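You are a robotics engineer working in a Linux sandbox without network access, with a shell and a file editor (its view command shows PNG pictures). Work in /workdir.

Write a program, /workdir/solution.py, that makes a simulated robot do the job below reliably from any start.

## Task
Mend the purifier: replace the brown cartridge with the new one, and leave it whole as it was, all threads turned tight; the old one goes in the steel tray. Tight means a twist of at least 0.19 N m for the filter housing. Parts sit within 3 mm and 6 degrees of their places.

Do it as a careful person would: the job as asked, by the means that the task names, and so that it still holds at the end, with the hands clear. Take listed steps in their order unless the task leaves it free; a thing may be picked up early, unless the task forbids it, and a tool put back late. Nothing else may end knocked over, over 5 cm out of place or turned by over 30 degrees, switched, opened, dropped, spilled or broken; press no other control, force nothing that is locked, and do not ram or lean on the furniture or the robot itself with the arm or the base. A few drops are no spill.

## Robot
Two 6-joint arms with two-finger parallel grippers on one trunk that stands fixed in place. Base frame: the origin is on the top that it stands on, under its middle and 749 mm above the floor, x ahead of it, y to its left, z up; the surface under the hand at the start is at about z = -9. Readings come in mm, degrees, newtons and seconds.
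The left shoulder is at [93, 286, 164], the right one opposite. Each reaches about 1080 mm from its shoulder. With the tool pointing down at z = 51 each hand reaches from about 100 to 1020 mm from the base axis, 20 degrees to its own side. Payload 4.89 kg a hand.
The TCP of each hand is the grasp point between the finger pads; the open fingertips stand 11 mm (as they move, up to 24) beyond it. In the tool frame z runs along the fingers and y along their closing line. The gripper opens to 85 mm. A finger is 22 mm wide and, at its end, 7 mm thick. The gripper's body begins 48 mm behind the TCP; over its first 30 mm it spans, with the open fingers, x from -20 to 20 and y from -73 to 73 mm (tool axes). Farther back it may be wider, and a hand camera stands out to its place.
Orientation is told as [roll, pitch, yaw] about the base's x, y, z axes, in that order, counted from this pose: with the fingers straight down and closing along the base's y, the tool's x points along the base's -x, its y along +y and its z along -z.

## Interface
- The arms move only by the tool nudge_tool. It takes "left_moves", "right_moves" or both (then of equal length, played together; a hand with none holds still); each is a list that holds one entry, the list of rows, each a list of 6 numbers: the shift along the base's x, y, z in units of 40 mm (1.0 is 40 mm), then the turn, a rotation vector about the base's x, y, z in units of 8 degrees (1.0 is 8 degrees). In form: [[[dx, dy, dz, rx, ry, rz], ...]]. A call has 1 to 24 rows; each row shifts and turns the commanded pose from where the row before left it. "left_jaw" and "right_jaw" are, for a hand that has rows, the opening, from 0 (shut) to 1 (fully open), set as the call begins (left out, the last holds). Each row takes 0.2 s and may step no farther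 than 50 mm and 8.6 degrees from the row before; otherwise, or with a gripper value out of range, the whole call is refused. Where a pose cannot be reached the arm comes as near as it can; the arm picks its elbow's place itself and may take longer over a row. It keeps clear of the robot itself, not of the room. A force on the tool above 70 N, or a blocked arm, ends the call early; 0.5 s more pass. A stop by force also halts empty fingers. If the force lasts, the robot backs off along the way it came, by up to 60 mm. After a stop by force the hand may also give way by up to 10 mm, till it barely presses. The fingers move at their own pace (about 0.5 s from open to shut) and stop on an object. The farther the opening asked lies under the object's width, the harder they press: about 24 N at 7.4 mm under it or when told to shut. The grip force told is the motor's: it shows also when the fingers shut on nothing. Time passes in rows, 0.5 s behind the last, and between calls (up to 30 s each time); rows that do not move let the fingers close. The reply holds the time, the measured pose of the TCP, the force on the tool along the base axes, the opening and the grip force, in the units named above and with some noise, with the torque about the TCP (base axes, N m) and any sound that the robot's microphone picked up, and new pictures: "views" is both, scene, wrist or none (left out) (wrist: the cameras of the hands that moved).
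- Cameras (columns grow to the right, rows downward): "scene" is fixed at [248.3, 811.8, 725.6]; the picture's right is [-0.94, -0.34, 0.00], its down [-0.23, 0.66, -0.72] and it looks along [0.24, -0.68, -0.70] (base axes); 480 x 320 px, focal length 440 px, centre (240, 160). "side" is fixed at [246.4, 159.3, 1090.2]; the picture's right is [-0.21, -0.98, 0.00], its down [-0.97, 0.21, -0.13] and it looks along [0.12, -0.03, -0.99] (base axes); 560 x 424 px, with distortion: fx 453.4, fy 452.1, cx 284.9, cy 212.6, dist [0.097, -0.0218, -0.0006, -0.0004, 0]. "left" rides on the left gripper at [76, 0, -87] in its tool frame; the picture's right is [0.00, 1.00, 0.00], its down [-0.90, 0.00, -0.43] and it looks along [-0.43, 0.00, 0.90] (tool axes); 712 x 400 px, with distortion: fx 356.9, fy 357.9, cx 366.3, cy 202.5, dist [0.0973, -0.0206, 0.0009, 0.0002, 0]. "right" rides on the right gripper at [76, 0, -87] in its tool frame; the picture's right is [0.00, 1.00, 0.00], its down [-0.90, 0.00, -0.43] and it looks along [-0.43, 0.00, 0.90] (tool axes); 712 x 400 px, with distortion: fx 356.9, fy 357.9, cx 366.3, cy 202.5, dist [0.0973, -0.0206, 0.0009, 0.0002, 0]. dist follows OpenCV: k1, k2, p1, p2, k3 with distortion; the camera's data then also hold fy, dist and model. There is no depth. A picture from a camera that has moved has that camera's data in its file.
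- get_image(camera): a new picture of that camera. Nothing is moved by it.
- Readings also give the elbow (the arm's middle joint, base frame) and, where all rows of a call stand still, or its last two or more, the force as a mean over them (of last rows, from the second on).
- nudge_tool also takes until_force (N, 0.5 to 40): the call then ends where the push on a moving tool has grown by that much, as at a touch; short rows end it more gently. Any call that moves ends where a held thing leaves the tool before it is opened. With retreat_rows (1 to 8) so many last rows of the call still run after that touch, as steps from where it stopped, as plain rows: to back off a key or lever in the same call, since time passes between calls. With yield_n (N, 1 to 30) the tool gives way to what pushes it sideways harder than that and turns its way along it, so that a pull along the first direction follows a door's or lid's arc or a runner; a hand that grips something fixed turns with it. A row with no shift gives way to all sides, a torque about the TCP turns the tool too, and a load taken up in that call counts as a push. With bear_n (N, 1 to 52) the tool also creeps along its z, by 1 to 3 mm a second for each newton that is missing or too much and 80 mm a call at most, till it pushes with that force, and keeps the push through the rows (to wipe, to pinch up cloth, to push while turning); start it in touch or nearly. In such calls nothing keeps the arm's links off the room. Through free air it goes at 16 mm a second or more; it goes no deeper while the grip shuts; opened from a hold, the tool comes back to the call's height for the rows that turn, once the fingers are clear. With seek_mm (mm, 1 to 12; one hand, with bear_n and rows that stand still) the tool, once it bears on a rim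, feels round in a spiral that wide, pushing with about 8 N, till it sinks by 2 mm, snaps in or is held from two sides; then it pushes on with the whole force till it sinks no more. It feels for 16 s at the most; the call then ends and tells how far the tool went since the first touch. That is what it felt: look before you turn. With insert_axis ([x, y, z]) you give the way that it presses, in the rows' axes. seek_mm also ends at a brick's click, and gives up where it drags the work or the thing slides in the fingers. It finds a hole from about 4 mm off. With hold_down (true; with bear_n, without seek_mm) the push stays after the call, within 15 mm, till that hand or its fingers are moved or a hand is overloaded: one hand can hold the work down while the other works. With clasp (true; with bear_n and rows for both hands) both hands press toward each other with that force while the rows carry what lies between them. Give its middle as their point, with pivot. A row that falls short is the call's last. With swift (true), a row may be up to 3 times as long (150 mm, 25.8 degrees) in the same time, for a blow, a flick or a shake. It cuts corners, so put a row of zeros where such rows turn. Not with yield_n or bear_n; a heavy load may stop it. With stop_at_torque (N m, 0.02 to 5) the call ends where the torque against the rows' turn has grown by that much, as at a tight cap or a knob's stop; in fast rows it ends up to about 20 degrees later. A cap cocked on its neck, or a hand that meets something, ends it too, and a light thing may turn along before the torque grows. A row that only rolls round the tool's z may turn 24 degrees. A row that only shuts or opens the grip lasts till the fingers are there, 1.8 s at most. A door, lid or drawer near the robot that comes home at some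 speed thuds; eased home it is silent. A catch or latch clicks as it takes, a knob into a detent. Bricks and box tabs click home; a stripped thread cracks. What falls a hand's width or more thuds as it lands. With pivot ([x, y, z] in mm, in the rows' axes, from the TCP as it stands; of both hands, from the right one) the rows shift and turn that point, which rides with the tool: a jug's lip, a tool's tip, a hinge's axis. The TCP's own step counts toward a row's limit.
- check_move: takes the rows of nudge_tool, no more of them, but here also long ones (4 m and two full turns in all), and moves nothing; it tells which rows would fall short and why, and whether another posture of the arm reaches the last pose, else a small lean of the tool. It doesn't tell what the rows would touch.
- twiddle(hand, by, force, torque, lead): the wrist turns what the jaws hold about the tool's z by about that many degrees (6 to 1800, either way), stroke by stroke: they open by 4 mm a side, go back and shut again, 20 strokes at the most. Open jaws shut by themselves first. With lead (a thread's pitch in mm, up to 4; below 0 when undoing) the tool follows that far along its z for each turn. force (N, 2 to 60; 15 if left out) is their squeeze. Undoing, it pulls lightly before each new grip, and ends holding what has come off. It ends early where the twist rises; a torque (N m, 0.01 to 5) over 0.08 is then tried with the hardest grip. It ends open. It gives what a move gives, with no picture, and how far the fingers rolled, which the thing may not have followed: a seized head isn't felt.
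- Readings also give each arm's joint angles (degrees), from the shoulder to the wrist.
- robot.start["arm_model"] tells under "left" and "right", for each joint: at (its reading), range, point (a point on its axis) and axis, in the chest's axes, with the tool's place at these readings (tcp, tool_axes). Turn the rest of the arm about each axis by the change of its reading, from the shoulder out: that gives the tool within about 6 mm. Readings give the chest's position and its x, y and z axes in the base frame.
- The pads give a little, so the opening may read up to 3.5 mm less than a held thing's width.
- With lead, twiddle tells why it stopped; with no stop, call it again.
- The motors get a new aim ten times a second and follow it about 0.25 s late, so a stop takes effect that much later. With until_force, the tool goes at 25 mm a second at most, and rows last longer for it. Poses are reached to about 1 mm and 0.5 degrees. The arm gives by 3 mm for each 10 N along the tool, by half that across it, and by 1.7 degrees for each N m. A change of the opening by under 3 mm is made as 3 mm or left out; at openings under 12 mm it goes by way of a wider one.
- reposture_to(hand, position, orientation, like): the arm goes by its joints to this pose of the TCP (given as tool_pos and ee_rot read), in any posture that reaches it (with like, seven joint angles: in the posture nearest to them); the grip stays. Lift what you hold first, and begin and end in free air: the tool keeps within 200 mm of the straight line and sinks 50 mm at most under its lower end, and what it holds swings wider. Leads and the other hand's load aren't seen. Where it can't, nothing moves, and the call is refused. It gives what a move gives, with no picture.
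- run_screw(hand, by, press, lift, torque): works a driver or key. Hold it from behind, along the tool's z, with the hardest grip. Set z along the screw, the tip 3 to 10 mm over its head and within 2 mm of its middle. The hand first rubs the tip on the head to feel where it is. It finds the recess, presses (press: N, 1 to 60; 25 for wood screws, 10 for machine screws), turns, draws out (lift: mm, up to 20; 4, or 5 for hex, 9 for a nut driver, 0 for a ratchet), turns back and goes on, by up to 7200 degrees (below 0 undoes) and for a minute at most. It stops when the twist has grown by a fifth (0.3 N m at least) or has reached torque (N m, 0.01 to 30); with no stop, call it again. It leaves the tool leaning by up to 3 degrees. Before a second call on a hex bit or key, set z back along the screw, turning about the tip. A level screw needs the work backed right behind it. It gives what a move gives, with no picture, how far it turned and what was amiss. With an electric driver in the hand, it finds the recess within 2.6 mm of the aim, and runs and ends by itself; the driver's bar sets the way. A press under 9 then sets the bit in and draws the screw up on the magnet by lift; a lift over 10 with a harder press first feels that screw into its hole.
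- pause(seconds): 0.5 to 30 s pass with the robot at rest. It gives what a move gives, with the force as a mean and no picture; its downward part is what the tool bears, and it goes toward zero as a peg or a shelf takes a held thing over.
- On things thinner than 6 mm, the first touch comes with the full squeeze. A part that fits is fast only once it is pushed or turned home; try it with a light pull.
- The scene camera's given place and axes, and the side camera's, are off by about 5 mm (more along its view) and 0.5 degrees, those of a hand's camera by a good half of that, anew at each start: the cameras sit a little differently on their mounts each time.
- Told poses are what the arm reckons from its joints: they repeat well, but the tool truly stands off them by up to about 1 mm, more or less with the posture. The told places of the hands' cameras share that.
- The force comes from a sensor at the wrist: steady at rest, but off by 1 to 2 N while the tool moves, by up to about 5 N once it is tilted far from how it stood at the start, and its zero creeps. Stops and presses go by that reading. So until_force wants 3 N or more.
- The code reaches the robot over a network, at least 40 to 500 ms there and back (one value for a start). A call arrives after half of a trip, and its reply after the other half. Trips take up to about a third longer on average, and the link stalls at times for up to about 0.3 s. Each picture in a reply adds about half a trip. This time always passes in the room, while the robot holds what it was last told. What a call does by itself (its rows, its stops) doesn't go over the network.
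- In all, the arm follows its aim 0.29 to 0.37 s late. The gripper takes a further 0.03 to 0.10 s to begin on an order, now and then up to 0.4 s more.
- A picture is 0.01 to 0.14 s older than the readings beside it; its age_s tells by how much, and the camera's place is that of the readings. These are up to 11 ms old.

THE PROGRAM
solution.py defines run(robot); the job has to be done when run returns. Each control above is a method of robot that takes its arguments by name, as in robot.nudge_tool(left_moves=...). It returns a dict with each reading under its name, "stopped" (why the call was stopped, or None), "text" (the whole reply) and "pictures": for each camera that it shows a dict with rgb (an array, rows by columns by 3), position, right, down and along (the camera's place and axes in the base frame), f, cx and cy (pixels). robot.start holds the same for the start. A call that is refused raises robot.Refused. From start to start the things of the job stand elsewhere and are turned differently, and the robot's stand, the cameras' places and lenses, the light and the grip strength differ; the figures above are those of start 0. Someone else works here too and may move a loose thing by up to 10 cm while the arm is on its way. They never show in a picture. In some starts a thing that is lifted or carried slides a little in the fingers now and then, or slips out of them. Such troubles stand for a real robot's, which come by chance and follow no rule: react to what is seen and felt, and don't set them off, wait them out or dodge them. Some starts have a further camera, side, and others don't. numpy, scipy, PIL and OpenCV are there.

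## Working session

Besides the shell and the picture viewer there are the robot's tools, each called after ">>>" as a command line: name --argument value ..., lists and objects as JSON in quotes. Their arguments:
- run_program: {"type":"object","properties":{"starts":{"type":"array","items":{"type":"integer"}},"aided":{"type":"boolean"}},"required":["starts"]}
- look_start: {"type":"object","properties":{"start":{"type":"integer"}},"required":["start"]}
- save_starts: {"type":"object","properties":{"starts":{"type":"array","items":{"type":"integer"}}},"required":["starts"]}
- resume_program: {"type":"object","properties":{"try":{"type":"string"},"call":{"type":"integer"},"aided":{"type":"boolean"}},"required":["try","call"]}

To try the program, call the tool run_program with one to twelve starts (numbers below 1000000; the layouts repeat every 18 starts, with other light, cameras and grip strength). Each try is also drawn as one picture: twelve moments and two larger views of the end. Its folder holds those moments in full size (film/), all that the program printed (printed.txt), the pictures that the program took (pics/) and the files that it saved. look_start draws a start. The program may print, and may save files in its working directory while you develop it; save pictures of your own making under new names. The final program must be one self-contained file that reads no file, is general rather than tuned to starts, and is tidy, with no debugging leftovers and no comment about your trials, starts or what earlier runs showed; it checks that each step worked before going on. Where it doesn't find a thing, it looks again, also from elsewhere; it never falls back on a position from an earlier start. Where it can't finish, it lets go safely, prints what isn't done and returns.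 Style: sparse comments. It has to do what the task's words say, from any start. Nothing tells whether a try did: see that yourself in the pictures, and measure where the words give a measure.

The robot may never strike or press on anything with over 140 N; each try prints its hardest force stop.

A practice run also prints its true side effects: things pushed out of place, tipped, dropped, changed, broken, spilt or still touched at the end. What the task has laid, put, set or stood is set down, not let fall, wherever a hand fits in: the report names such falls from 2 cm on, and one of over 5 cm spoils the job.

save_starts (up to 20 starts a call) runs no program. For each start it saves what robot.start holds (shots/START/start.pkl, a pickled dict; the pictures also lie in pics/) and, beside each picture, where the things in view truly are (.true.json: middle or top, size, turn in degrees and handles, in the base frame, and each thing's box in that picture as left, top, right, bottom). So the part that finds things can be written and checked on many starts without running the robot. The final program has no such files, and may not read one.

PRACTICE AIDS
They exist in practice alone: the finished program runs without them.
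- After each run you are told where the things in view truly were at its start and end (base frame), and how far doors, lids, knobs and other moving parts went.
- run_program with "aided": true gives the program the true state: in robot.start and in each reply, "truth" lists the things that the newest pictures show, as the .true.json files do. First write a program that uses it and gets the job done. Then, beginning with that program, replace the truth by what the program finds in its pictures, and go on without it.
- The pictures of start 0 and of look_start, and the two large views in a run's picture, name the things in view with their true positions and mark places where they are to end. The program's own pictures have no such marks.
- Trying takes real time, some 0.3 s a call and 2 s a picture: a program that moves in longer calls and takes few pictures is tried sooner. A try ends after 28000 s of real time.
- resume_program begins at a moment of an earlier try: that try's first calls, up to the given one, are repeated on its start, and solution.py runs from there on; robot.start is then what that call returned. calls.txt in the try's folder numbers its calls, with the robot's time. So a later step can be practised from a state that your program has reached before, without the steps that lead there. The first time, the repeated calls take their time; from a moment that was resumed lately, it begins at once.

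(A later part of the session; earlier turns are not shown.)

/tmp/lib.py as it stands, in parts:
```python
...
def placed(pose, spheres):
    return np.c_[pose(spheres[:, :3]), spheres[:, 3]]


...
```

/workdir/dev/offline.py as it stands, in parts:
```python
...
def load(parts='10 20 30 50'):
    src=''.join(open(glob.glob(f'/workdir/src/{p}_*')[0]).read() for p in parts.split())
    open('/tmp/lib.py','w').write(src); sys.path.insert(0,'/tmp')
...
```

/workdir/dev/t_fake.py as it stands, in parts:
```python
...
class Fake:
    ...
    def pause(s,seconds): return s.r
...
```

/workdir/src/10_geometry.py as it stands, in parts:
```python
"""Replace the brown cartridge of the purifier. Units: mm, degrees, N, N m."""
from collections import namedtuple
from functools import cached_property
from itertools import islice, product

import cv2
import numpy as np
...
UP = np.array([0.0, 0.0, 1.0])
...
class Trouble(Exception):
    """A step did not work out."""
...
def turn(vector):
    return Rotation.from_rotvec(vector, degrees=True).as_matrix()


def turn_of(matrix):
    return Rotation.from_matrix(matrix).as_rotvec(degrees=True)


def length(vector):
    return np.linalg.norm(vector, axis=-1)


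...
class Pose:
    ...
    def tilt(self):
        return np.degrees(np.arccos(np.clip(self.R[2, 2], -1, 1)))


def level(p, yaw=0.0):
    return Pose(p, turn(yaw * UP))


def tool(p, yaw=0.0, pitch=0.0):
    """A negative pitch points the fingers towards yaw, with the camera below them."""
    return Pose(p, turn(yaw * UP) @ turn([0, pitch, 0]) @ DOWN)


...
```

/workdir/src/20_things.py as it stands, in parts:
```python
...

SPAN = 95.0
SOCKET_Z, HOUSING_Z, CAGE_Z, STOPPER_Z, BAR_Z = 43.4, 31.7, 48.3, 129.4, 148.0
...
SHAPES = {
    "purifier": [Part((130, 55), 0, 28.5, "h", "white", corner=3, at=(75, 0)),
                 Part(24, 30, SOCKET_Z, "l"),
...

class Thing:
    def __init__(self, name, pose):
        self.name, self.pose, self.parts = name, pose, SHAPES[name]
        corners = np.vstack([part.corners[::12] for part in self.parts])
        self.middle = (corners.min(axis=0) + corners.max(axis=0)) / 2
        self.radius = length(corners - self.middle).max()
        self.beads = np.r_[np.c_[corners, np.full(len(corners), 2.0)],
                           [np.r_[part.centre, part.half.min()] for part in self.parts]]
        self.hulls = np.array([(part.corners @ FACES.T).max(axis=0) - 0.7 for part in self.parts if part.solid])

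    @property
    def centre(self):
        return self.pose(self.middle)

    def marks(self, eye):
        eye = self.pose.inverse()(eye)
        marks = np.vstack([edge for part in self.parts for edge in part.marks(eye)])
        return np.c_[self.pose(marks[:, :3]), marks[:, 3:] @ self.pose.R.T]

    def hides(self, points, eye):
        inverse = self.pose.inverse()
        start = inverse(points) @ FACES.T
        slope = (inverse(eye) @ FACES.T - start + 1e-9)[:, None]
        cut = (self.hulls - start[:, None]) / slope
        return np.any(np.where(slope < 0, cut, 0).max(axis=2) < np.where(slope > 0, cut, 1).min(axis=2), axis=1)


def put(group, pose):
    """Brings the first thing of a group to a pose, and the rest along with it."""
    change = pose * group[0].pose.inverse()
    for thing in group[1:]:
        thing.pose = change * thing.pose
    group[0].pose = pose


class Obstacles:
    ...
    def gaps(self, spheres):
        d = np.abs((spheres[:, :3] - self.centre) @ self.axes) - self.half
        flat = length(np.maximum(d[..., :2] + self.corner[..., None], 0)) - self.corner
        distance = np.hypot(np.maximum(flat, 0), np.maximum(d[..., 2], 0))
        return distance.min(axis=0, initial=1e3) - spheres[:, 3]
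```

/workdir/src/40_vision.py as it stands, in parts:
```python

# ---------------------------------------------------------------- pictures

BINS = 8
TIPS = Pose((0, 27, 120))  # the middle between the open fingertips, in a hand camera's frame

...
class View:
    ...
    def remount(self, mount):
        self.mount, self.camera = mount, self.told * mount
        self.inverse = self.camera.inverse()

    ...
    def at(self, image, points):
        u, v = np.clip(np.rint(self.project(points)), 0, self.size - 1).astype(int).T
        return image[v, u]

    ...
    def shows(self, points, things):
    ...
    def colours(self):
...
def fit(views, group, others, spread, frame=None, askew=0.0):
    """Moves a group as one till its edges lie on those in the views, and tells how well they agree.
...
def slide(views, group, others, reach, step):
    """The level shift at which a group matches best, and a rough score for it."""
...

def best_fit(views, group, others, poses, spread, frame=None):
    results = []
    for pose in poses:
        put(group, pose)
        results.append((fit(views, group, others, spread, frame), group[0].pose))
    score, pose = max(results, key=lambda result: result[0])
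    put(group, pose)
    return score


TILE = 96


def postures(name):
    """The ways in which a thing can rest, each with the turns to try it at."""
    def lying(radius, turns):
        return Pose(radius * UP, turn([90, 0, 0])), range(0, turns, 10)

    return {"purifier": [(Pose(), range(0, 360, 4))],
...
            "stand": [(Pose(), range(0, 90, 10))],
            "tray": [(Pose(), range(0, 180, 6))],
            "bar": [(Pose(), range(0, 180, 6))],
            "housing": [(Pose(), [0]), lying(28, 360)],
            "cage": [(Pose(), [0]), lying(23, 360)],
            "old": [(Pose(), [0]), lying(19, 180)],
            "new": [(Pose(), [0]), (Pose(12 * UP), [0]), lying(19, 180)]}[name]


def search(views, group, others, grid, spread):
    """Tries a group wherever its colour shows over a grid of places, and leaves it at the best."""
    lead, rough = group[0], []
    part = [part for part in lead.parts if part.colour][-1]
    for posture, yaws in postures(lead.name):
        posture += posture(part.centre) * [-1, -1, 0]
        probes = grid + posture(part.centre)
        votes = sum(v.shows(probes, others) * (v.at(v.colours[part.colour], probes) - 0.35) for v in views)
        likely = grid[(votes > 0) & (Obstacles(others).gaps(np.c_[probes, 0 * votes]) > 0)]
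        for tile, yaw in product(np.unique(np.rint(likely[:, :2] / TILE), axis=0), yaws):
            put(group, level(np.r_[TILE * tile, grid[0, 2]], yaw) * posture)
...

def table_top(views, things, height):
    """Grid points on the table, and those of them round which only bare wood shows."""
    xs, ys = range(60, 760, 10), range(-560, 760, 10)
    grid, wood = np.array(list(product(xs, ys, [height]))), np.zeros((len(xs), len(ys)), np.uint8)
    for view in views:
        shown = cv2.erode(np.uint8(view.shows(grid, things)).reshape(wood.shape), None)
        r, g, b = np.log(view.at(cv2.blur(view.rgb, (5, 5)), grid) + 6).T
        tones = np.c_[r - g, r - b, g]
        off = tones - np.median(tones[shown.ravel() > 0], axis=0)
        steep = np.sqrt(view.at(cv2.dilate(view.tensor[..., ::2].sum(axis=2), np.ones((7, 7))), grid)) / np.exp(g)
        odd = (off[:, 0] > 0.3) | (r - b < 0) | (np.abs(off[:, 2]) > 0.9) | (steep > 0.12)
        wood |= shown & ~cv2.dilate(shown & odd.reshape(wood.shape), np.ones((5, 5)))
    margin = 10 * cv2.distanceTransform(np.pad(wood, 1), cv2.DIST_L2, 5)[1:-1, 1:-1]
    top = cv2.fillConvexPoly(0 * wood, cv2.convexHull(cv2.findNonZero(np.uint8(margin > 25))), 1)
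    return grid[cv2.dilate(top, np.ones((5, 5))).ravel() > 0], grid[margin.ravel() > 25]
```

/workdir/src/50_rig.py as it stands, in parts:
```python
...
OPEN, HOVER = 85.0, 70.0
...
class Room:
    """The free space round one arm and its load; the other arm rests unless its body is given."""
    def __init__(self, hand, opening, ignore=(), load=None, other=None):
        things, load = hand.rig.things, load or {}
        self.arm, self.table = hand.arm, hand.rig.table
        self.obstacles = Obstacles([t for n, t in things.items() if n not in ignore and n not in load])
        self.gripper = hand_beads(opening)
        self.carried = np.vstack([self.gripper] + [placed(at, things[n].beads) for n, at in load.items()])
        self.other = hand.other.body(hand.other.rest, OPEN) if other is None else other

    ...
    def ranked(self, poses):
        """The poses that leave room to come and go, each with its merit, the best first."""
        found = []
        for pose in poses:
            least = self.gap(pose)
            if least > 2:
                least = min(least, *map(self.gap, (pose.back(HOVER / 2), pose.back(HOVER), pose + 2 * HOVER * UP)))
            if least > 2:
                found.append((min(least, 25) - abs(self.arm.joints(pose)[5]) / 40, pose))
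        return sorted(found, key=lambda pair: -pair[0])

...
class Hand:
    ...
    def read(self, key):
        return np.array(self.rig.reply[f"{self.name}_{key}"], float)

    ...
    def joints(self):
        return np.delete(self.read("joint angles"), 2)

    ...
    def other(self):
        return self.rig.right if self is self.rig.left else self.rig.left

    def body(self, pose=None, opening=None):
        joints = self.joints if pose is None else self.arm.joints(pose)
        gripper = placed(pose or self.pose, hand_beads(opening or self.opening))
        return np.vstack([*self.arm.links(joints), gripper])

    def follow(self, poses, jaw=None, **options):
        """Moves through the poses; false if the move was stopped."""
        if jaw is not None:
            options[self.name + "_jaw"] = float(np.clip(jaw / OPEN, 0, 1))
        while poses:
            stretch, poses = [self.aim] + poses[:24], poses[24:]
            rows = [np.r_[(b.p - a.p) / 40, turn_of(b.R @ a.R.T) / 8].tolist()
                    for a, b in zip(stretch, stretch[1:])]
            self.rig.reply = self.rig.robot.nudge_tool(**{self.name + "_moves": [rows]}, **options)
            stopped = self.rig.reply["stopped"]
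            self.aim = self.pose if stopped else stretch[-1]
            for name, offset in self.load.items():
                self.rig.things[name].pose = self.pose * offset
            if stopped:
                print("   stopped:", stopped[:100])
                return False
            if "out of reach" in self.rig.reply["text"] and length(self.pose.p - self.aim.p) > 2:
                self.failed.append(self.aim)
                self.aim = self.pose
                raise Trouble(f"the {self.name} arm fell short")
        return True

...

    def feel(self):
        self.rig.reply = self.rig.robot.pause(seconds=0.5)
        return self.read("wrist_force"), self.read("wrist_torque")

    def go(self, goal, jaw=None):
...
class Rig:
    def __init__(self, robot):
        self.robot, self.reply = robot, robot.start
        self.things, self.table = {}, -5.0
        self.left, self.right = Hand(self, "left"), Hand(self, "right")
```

View /tmp/m.png

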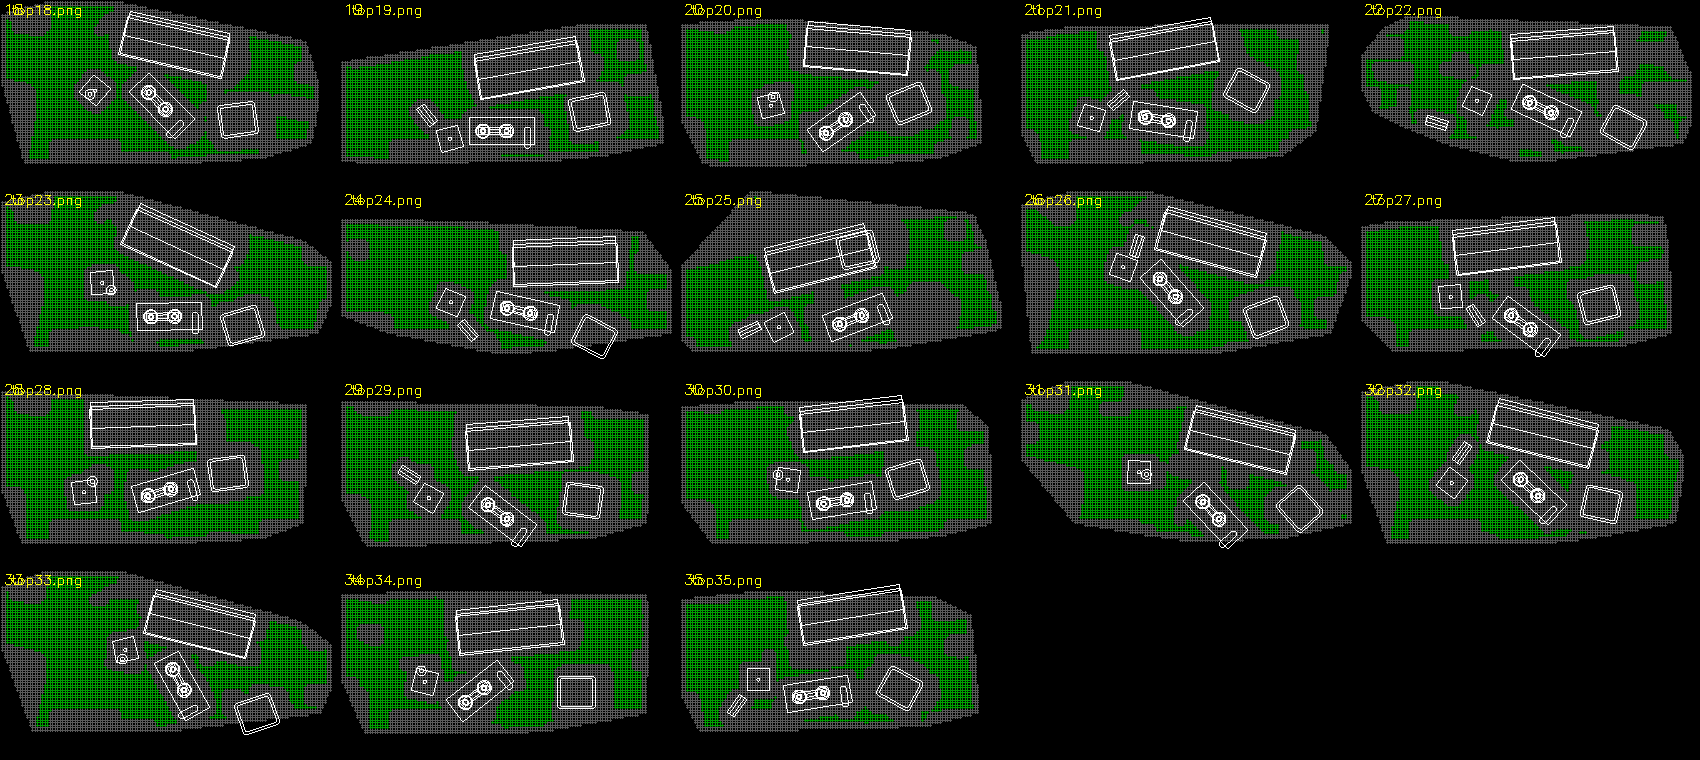

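```bash
cd /workdir && python3 - <<'E'
f='src/40_vision.py'; s=open(f).read()
a=s.index('def best_fit('); b=s.index('def table_top(')
s=s[:a]+'''def best_fit(views, group, others, poses, spread, frame=None):
    results = [(0.0, group[0].pose)]
    for pose in poses:
        put(group, pose)
        results.append((fit(views, group, others, spread, frame), group[0].pose))
    score, pose = max(results, key=first)
    put(group, pose)
    return score


def postures(name):
    """The ways in which a thing can rest, each with the turns to try it at."""
    def tipped(height, angle, turns):
        return Pose(height * UP, turn([angle, 0, 0])), range(0, turns, 9)

    return {"purifier": [(Pose(), range(0, 360, 4))],
            "leaflet": [(Pose(R=turn([60, 0, 0])), range(-135, -44, 2))],
            "stand": [(Pose(), range(0, 90, 9))],
            "tray": [(Pose(), range(0, 180, 6))],
            "bar": [(Pose(), range(0, 180, 6)), tipped(17, 109, 360)],
            "housing": [(Pose(), [0]), tipped(28, 90, 360)],
            "cage": [(Pose(), [0]), tipped(23, 90, 360)],
            "old": [(Pose(), [0]), tipped(19, 90, 180)],
            "new": [(Pose(), [0]), tipped(19, 90, 180)]}[name]


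def candidates(views, group, others, ground):
    """The most likely poses of a group at rest on any of these ground points."""
    lead, obstacles, found = group[0], Obstacles([thing for thing in others if thing.name != "tray"]), []
    before, part = lead.pose, [part for part in lead.parts if part.colour][-1]
    core = (0.7 * lead.beads + 0.3 * np.r_[lead.middle, 0]) * [1, 1, 1, 0]
    for posture, yaws in postures(lead.name):
        posture += posture(part.centre) * [-1, -1, 0]
        probes = ground + posture(part.centre)
        votes = sum(v.shows(probes, others) * (v.at(v.colours[part.colour], probes) - 0.35) for v in views)
        tiles = np.c_[TILE * np.rint(ground[:, :2] / TILE), ground[:, 2]]
        for tile, yaw in product(np.unique(tiles[votes > 0], axis=0), yaws):
            put(group, level(tile, yaw) * posture)
            score, shift = slide(views, group, others, TILE / 2, 4)
            if obstacles.gaps(placed(lead.pose + shift, core)).min() > 0:
                found.append((score, lead.pose + shift))
    put(group, before)
    return [pose for _, pose in sorted(found, key=first, reverse=True)[:20]]


'''+s[b:]
s=s.replace('BINS = 8\n','BINS, TILE = 8, 96\n').replace('steep > 0.12','steep > 0.16')
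open(f,'w').write(s)
f='src/10_geometry.py'; s=open(f).read()
s=s.replace('''import islice, product
''','''import islice, product
from operator import itemgetter
''').replace('''-1.0])

''','''-1.0])
first = itemgetter(0)

''',1)
open(f,'w').write(s)

f='src/50_rig.py'; s=open(f).read()
s=s.replace('''        self.arm, self.table = hand.arm, hand.rig.table
''','''        self.arm, self.table, self.failed = hand.arm, hand.rig.table, hand.failed
''')
s=s.replace('''                found.append((min(least, 25) - abs(self.arm.joints(pose)[5]) / 40, pose))
        return sorted(found, key=lambda pair: -pair[0])''','''                tried = sum(length(p.p - pose.p) < 150 and length(turn_of(p.R.T @ pose.R)) < 20 for p in self.failed)
                found.append((min(least, 35) / (1 + tried) - abs(self.arm.joints(pose)[5]) / 40, pose))
        return sorted(found, key=first, reverse=True)''')
s=s.replace('''                print("   stopped:", stopped[:100])
''','')
s=s.replace('''    def feel(self):
        self.rig.reply = self.rig.robot.pause(seconds=0.5)
        return self.read("wrist_force"), self.read("wrist_torque")
''','''    def twist(self, readings=2):
        """The mean torque about the vertical."""
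        total = 0.0
        for _ in range(readings):
            self.rig.reply = self.rig.robot.pause(seconds=0.5)
            total += self.read("wrist_torque")[2]
        return total / readings
''')
s=s.replace('''        self.left, self.right = Hand(self, "left"), Hand(self, "right")''','''        self.hands = self.left, self.right = Hand(self, "left"), Hand(self, "right")

    def seat(self, name):
        return self.things["purifier"].pose * Pose(PIECES[name].seat)

    def seated(self, name):
        off = self.seat(name).inverse() * self.things[name].pose
        return off.tilt() < 20 and length(off.p[:2]) < 6 and abs(off.p[2]) < 17 and not self.holder(name)

    def holder(self, name):
        return next((hand for hand in self.hands if name in hand.load), None)

    def nested(self, name):
        """The pieces that share a place with this one, itself included."""
        inverse = self.things[name].pose.inverse()
        return [n for n in PIECES if length(inverse(self.things[n].centre) / [12, 12, 140]) < 1]

    def group(self, name):
        """A thing and what moves with it, and all other things."""
        riders = []
        if name == "purifier":
            riders = [n for n in PIECES if n in self.things and self.seated(n)]
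        elif name == "cage" and "stopper" in self.nested(name):
            riders = ["stopper"]
        group = [self.things[n] for n in [name] + riders]
        return group, [thing for thing in self.things.values() if thing not in group]''')
open(f,'w').write(s)

f='src/20_things.py'; s=open(f).read()
s=s.replace('''

class Thing:''','''
# Of each piece: its width in the fingers, the height of the TCP over its foot, its place on the purifier,
# how far it slides on, and how high it may rest there.
Piece = namedtuple("Piece", "width grip seat entry slack")
PIECES = {
    "bar": Piece(14, 36, (SPAN / 2, 0, BAR_Z), 17, 4),
    "housing": Piece(56, 112, (0, 0, HOUSING_Z), 111, 11),
    "cage": Piece(46, 79, (0, 0, CAGE_Z), 78, 4),
    "stopper": Piece(15, 29, (0, 0, STOPPER_Z), 11, 8),
    "old": Piece(38, 76, (0, 0, SOCKET_Z), 14, 4),
    "new": Piece(38, 76, (0, 0, SOCKET_Z), 14, 4),
}


class Thing:''')
open(f,'w').write(s)
E
cat > src/60_eyes.py <<'E'


# ---------------------------------------------------------------- looking

LEVEL = (5, 5, 0.3, 0, 0, 4)
FREE = (5, 5, 6, 0, 0, 4)
GRIPPED = (2, 0.5, 2, 0.3, 3, 0.3)
FOUND, CONFIRMED = 0.5, 0.4


class Eyes:
    def __init__(self, rig):
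        self.rig, self.things = rig, rig.things
        self.mounts = {hand: Pose() for hand in rig.hands}
        self.lost = ["purifier", "leaflet", "stand", "tray", "new"]
        self.shifts = cycle([(0, 0, 0), (70, -50, 0), (-30, 60, 20)])
        self.calibrated, self.bare = False, np.zeros((0, 3))

    def look(self, hand):
        hand.follow([hand.aim], views="wrist")
        robot = np.r_[hand.body(), hand.other.body()]
        return View(self.rig.reply["pictures"][hand.name], self.mounts[hand], robot)

    def tour(self, stops):
        """Each hand's views, with its poses, from those of the stops that it can get to."""
        seen = {hand: {} for hand in self.rig.hands}
        for hand, pose in stops:
            with suppress(Trouble):
                hand.go(pose, None if hand.load else OPEN)
                view = self.look(hand)
                seen[hand][view] = hand.pose
        return seen

    def mount_by_fingers(self, hand, seen):
        """The open fingers in its pictures tell where on the hand a camera sits."""
        camera, fingers = None, Thing("fingers", Pose())
        views = [copy(view) for view in seen]
        for view, pose in zip(views, seen.values()):
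            camera = view.told = pose.inverse() * view.told
            view.remount(Pose())
        seeds = []
        for depth in range(-15, 16, 3) if views else ():
            fingers.pose = Pose(camera.p * depth / length(camera.p))
            seeds.append(fingers.pose + slide(views, [fingers], [], 8, 0.5)[1])
        if best_fit(views, [fingers], [], seeds, (4, 4, 4, 0, 0, 0.2), camera) < FOUND:
            raise Trouble(f"the {hand.name} camera does not show its fingers")
        self.mounts[hand] = camera.inverse() * fingers.pose.inverse() * camera
        for view in seen:
            view.remount(self.mounts[hand])

    def calibrate(self, seen):
        """Close views round the purifier give the table's height and the tilt of the cameras."""
        left, right = self.rig.hands
        above = self.rig.seat("bar")(90 * UP)
        ranked = [Room(left, OPEN).ranked([tool(above, yaw + d) for d in (0, 30, 60)]) for yaw in (-150, -30, 90)]
        stops = sorted((options[0][1] for options in ranked if options), key=lambda pose: left.arm.joints(pose)[5])
        close = list(self.tour([(left, pose) for pose in stops])[left])
        group, others = self.rig.group("purifier")
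        fit(close + list(seen[left]), group, others, FREE, askew=0.4)
        if fit(close, group, others, FREE) < FOUND:
            raise Trouble("the purifier does not show from close by")
        fit(list(seen[right]), group, others, np.zeros(6), askew=0.2)
        self.mounts = {hand: list(seen[hand])[0].mount for hand in seen}
        self.rig.table, self.calibrated = group[0].pose.p[2], True
        for name in ("cage", "stopper", "old"):
            self.things[name] = Thing(name, self.rig.seat(name))

    def ground(self, views):
        """Points on all that something can rest on."""
        known = {name: thing for name, thing in self.things.items() if name not in self.lost}
        ground, self.bare = table_top(views, list(known.values()), self.rig.table)
        for name, height in (("purifier", 30), ("stand", 12), ("tray", TRAY_FLOOR)):
            if name in known:
                part = known[name].parts[0]
                inside = np.abs(known[name].pose.inverse()(ground) - part.centre) < part.half
                ground[inside[:, 0] & inside[:, 1], 2] += height
        return ground

    def search(self, views, name):
        group, others = self.rig.group(name)
        others = [thing for thing in others if thing.name not in self.lost]
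        before = group[0].pose
        poses = candidates(views, group, others, self.ground(views)) + [before]
        if name in PIECES and length((before.p - self.rig.seat(name).p)[:2]) < 20:
            poses.append(self.rig.seat(name))
        if best_fit(views, group, others, poses, LEVEL if self.calibrated else FREE) < FOUND:
            put(group, before)
            raise Trouble(f"the {name} is nowhere to be seen")

    def survey(self):
        """Looks over the table, each time from other places, and finds what is lost."""
        left, right = self.rig.hands
        shift = next(self.shifts)
        stops = [(left, 540, 400), (left, 350, 420), (right, 370, -110), (right, 350, -310), (left, 350, 130)]
        seen = self.tour([(hand, tool((x, y, 400), 0, 20) + shift) for hand, x, y in stops])
        views = [*seen[left], *seen[right]]
        if not self.calibrated:
            for hand in seen:
                self.mount_by_fingers(hand, seen[hand])
            away = Pose(-1e4 * UP)
            self.things.update({name: Thing(name, away) for name in self.lost})
            self.things.update({name: Thing(name, self.rig.seat(name)) for name in ("bar", "housing")})
            self.search(views, "purifier")
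            self.rig.table = self.things["purifier"].pose.p[2]
            self.search(views, "leaflet")
            self.calibrate(seen)
            del self.lost[:2]
        while self.lost:
            self.search(views, self.lost[0])
            del self.lost[0]
        self.ground(views)

    def lose(self, name, why):
        if name not in self.lost:
            self.lost.append(name)
        raise Trouble(f"the {name} {why}")

    def confirm(self, hand, name, reach, view=None):
        """Checks by a picture that a thing is within reach of where it should be, and corrects its pose."""
        views, (group, others) = [view or self.look(hand)], self.rig.group(name)
        before = group[0].pose
        poses = [before, before + slide(views, group, others, reach, reach / 12)[1]]
        if best_fit(views, group, others, poses, LEVEL) < CONFIRMED:
            put(group, before)
            hand.failed.append(hand.aim)
            self.lose(name, "is not where it was")

    def held(self, hand, name):
        """Measures how a piece sits in the fingers, and gives the view."""
        view, (group, others) = self.look(hand), self.rig.group(name)
        slid = [hand.pose * Pose((x, 0, z), turn([0, angle, 0])) * hand.load[name]
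                for x, z, angle in product((-4, 0, 4), (-4, 0, 4, 8, 12), range(-15, 16, 5))]
        score, pose = fit([view], group, others, GRIPPED, hand.pose), group[0].pose
        if score > 0.8 or best_fit([view], group, others, slid, GRIPPED, hand.pose) < max(score + 0.08, CONFIRMED):
            put(group, pose)
        hand.load = {thing.name: hand.pose.inverse() * thing.pose for thing in group}
        return view
E
sed -i 's/^from collections import namedtuple/from collections import namedtuple\nfrom contextlib import suppress\nfrom copy import copy/; s/import islice, product/import cycle, islice, product/' src/10_geometry.py
sed -i 's/^SPAN = 95.0/SPAN, TRAY_FLOOR = 95.0, 3.0/' src/20_things.py
grep -n -E "STEP|unscrew|tighten|pulled|rested|first touch|pressed" runs/016_start0/printed.txt | cut -c1-170; grep -A14 "^tighten.*False" runs/016_start0/printed.txt | cut -c1-120
```

```text
1:STEP find the things 0.0
2:STEP take the locking bar off 8.4
7:STEP unscrew the housing 40.2
10:unscrew 320 [390.1 164.9 136.9] [ 1.  -3.3  0.3] [ 0.02 -0.01 -0.02]
12:unscrew 320 [389.8 165.1 139.1] [-3.3 -1.2 -2.8] [ 0.02 -0.07 -0.04]
14:unscrew 320 [390.2 164.5 141.3] [ 1.2 -3.2 -3.2] [ 0.1  -0.1  -0.03]
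16:unscrew 320 [390.  165.5 144. ] [-0.5 -0.1 -1.1] [ 0.01 -0.07  0.01]
19:STEP draw the stopper 130.8
24:pulled (array([ 0.2,  0. , -0.6]), array([ 0.  ,  0.03, -0.02])) [-3.3  0.8  0.5]
25:rested [-0.3  0.8  8.2]
26:STEP take the cage off 174.6
31:STEP put the brown cartridge in the tray 201.6
36:STEP put the new cartridge in 225.5
43:STEP put the cage back 250.2
50:STEP press the stopper home 278.7
52:first touch [ 0.7        -0.5         4.90569009] (array([-0.6,  0.1,  0.5]), array([-0.02, -0.08,  0.02]))
53:pressed [ 1.3        -1.2        -0.59430991] (array([-3.2,  0.5, 27.6]), array([0.06, 0.01, 0.08]))
54:STEP screw the housing tight 295.1
61:tighten -190 True [389.3 165.1 138.7] -155.9 [-8.8  2.   1.6] [ 0.   -0.08  0.04]
62:tighten -320 True [391.4 165.3 136.6] -156.4 [-1.9  2.   3.2] [-0.03 -0.01  0.04]
63:tighten -320 True [391.2 165.1 133.1] -156.6 [-2.3  3.5  3.2] [-0.23 -0.16  0.04]
65:tighten -320 False [389.8 167.2 130.5] -69.9 [-3.7  1.  -0.2] [-0.07 -0.13 -0.17]
69:STEP put the locking bar back 393.3
89:STEP take the hands away 433.6
tighten -320 False [389.8 167.2 130.5] -69.9 [-3.7  1.  -0.2] [-0.07 -0.13 -0.17]
   [389.8 167.3 130.5] -71.7 [-1.5 -0.2 -0.5] [ 0.01 -0.18  0.23]
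   [389.8 167.3 130.4] -74.3 [ 0.   0.  -0.1] [-0.02 -0.02  0.25]
   [389.9 167.3 130.4] -77.4 [ 0.  -0.9  0. ] [ 0.08 -0.05  0.32]
STEP put the locking bar back 393.3
   seen bar [239.0, 200.0, 7.0] 60.0 0 [239.1 200.    7.5]
   seen bar [284.0, 257.0, 7.0] 60.0 0 [239.1 200.    7.5]
   MOVED
   held bar [-0.6 -0.2 -0.9] -134.0 0
   seen purifier [337.0, 112.0, 84.0] -135.0 0 [390. 165.  -9.]
   stopped: stopped in row 14 (left hand): the force on the tool changed by as much as was asked; the commanded 
insert bar (0, 0) 14.5 [-1.8  2.4  0.7]
   held bar [-0.  -0.4 -0.4] -133.0 0
   seen purifier [337.0, 112.0, 84.0] -135.0 0 [390. 165.  -9.]
   stopped: stopped in row 5 (left hand): the force on the tool changed by as much as was asked; the commanded p
```

```bash
cd /workdir && ls runs/016_start0; sed -n '208,242p' runs/016_start0/calls.txt | cut -c1-260; sed -n 54,66p runs/016_start0/printed.txt | cut -c1-200; grep -E "^tighten|^unscrew|first touch|pressed" runs/016_start1/printed.txt; grep -rh -o "the commanded pose[^.]*\." runs/*/printed.txt runs/*/log.txt 2>/dev/null | sort | uniq -c | head
```

```text
calls.txt
film
film.png
pics
printed.txt
solution.py
208 395.5 s get_image
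209 396.5 s nudge_tool
210 400.0 s nudge_tool
211 400.1 s get_image
212 401.3 s nudge_tool
213 402.6 s nudge_tool
214 404.3 s nudge_tool
215 409.9 s nudge_tool
216 413.8 s nudge_tool
217 413.9 s get_image
218 414.0 s get_image
219 414.9 s nudge_tool
220 418.3 s nudge_tool
221 419.2 s nudge_tool
222 419.3 s get_image
223 419.4 s get_image
224 420.4 s nudge_tool
225 421.9 s nudge_tool
226 422.8 s nudge_tool
227 422.9 s get_image
228 423.0 s get_image
229 424.0 s nudge_tool
230 425.9 s nudge_tool
231 426.8 s nudge_tool
232 426.9 s get_image
233 427.0 s get_image
234 428.0 s nudge_tool
235 430.9 s nudge_tool
236 432.0 s nudge_tool
237 433.6 s nudge_tool
238 436.9 s nudge_tool
STEP screw the housing tight 295.1
   seen housing [380.0, -40.0, 57.0] -131.0 0 [380.  -39.6  55.7]
   seen housing [380.0, -40.0, 57.0] -131.0 0 [380.  -39.6  55.7]
   held housing [-0.1  0.2  1.3] -59.0 0
   seen purifier [336.0, 112.0, 84.0] -135.0 0 [390. 165.  -9.]
   stopped: stopped in row 16 (left hand): the force on the tool changed by as much as was asked; the commanded 
insert housing (0, 0) 6.1 [-3.2  3.1  0.2]
tighten -190 True [389.3 165.1 138.7] -155.9 [-8.8  2.   1.6] [ 0.   -0.08  0.04]
tighten -320 True [391.4 165.3 136.6] -156.4 [-1.9  2.   3.2] [-0.03 -0.01  0.04]
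tighten -320 True [391.2 165.1 133.1] -156.6 [-2.3  3.5  3.2] [-0.23 -0.16  0.04]
   stopped: stopped in row 24 (left hand): the torque grew by the amount asked; the commanded pose is now the me
tighten -320 False [389.8 167.2 130.5] -69.9 [-3.7  1.  -0.2] [-0.07 -0.13 -0.17]
   [389.8 167.3 130.5] -71.7 [-1.5 -0.2 -0.5] [ 0.01 -0.18  0.23]
unscrew 320 [234.9 189.1 136.1] [ 0.8 -0.6 -3.7] [0.07 0.09 0.  ]
unscrew 320 [235.1 188.8 138.4] [ 1.4 -0.3 -3.7] [0.05 0.08 0.  ]
unscrew 320 [235.2 188.9 140.4] [ 1.1 -0.1 -0.5] [ 0.09  0.13 -0.01]
unscrew 320 [235.1 189.  142.8] [-0.1  0.  -0.8] [ 0.02 -0.01  0.  ]
first touch [-0.6         0.2         4.70569009] (array([-0.1,  0.3,  0.6]), array([-0.04,  0.02,  0.01]))
pressed [-1.          0.         -0.19430991] (array([-0.7,  0.4,  1.1]), array([-0.07,  0.  ,  0.  ]))
tighten -130 True [236.5 189.1 137.7] -165.2 [ 0.4 -2.5 -0.1] [-0.59  0.03  0.04]
tighten -310 True [235.4 189.  135. ] -155.0 [-5.2 -1.   3.2] [-0.36  0.03  0.03]
tighten -330 True [235.9 189.1 132.2] -164.7 [ 0.1 -3.   2. ] [-0.28  0.11  0.03]
tighten -320 False [235.4 189.3 129.1] -137.3 [ 0.  -0.1  0.4] [-0.03  0.05 -0.14]
```

```bash
cd /workdir && cat runs/009_start18/log.txt runs/010_start27/log.txt runs/011_start33/log.txt 2>/dev/null | cut -c1-48 | paste - - -; grep -E "^  *\[" runs/016_start1/printed.txt
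```

```text
survey [-0.2 -0.2  0.3] [ 0.1 -0.2  0.1] [ -2.1 	survey [-0.3  0.1  0. ] [-0.  -0.1  0. ] [20.1 -	survey [-0.4  0.1 -0.7] [-0.4  0.1  0.2] [-15.3 
survey [0.2 0.3 0.4] [ 0.2  0.1 -0.1] [-11.3  12	cal [-0.4  0.3 -0.4] [ 0.2  0.1 -0. ] [ 28.1  -2	cal [-0.1  0.4 -0.1] [0.4 0.  0. ] [  25.5  -11.
cal [ 0.3  0.6 -0.4] [ 0.4  0.1 -0.1] [ 25.4 -11	cal [-0.   0.7 -0.3] [-0.1 -0.  -0.2] [ 25.2 -11	new [ 0.2  0.2 -0.4] [-0.3  0.1  0. ] [-21.3 -25
new [ 0.2  0.  -0.9] [-0.1 -0.2  0. ] [-21.1 -25	tray [-0.3 -0.4 -0.1] [-0.2  0.1 -0.2] [ 21.  -2	survey [ 0.  -0.1  0.2] [ 0.2 -0.2 -0.1] [ -2.2 
survey [-0.5 -0.3 -0.4] [ 0.1 -0.1  0.1] [20.2 -	survey [-0.4  0.7  0.5] [-0.1 -0.3  0.1] [-15.3 	survey [ 0.6  0.2 -0.3] [-0.2 -0.1 -0. ] [-11.4 
cal [0.1 0.5 0.2] [0.1 0.1 0.1] [ 37.8 -13.5 113	cal [0.4 0.2 0.2] [-0.   0.1  0.1] [  37.8  -22.	cal [ 0.2  0.1 -0.1] [ 0.4 -0.  -0. ] [ 3.810e+0
cal [0.2 0.1 0.2] [ 0.1 -0.  -0.2] [ 38.  -22.4 	new [-0.2  0.5  0.5] [-0.  0.  0.] [ -3.4 -44.9 	new [0.2 0.4 0. ] [ 0.  -0.1  0.2] [ -3.4 -44.8 
tray [-0.2 -0.2  0.4] [-0.1 -0.1 -0. ] [ 18.8 -2	survey [-0.7  0.6  0.6] [-0.1 -0.2 -0.1] [ -1.9 	survey [-0.6  0.9  0.3] [ 0.  -0.4 -0. ] [20.1 -
survey [-0.5  0.9  0.2] [-0.2 -0.2  0.3] [-15.3 	survey [ 0.9  0.2 -0.1] [-0.1  0.1  0. ] [-11.4 	cal [-0.4  0.5  0.2] [-0.1 -0.   0.3] [ 40.8   2
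cal [-0.2  0.2  0.3] [0.1 0.  0.1] [  38.1   -5.	cal [-0.4 -0.1  0.1] [-0.   0.   0.4] [ 38.1  -5	cal [-0.6  0.4  0.1] [ 0.   0.1 -0. ] [ 38.   -5
new [0.2 0.  0.6] [ 0.   0.2 -0.1] [  2.6 -16.  	new [ 0.5 -0.1  0.3] [ 0.1 -0.1  0.2] [  2.7 -16	tray [-0.2  0.3  0.1] [-0.2  0.1  0. ] [  8.5 -5
   [235.3 189.3 129.1] -139.0 [ 1.5 -0.9 -0.1] [0.15 0.2  0.17]
   [235.3 189.3 129.1] -142.0 [-0.5  0.   1.3] [-0.15 -0.16  0.2 ]
   [235.3 189.3 129. ] -145.1 [ 2.5 -1.3 -0.2] [0.14 0.17 0.26]
   [235.3 189.3 129. ] -147.6 [ 0.2 -0.2  0.9] [-0.11 -0.07  0.23]
   [235.4 189.3 129. ] -150.7 [-2.7  0.4  3.2] [-0.19 -0.24  0.34]
```

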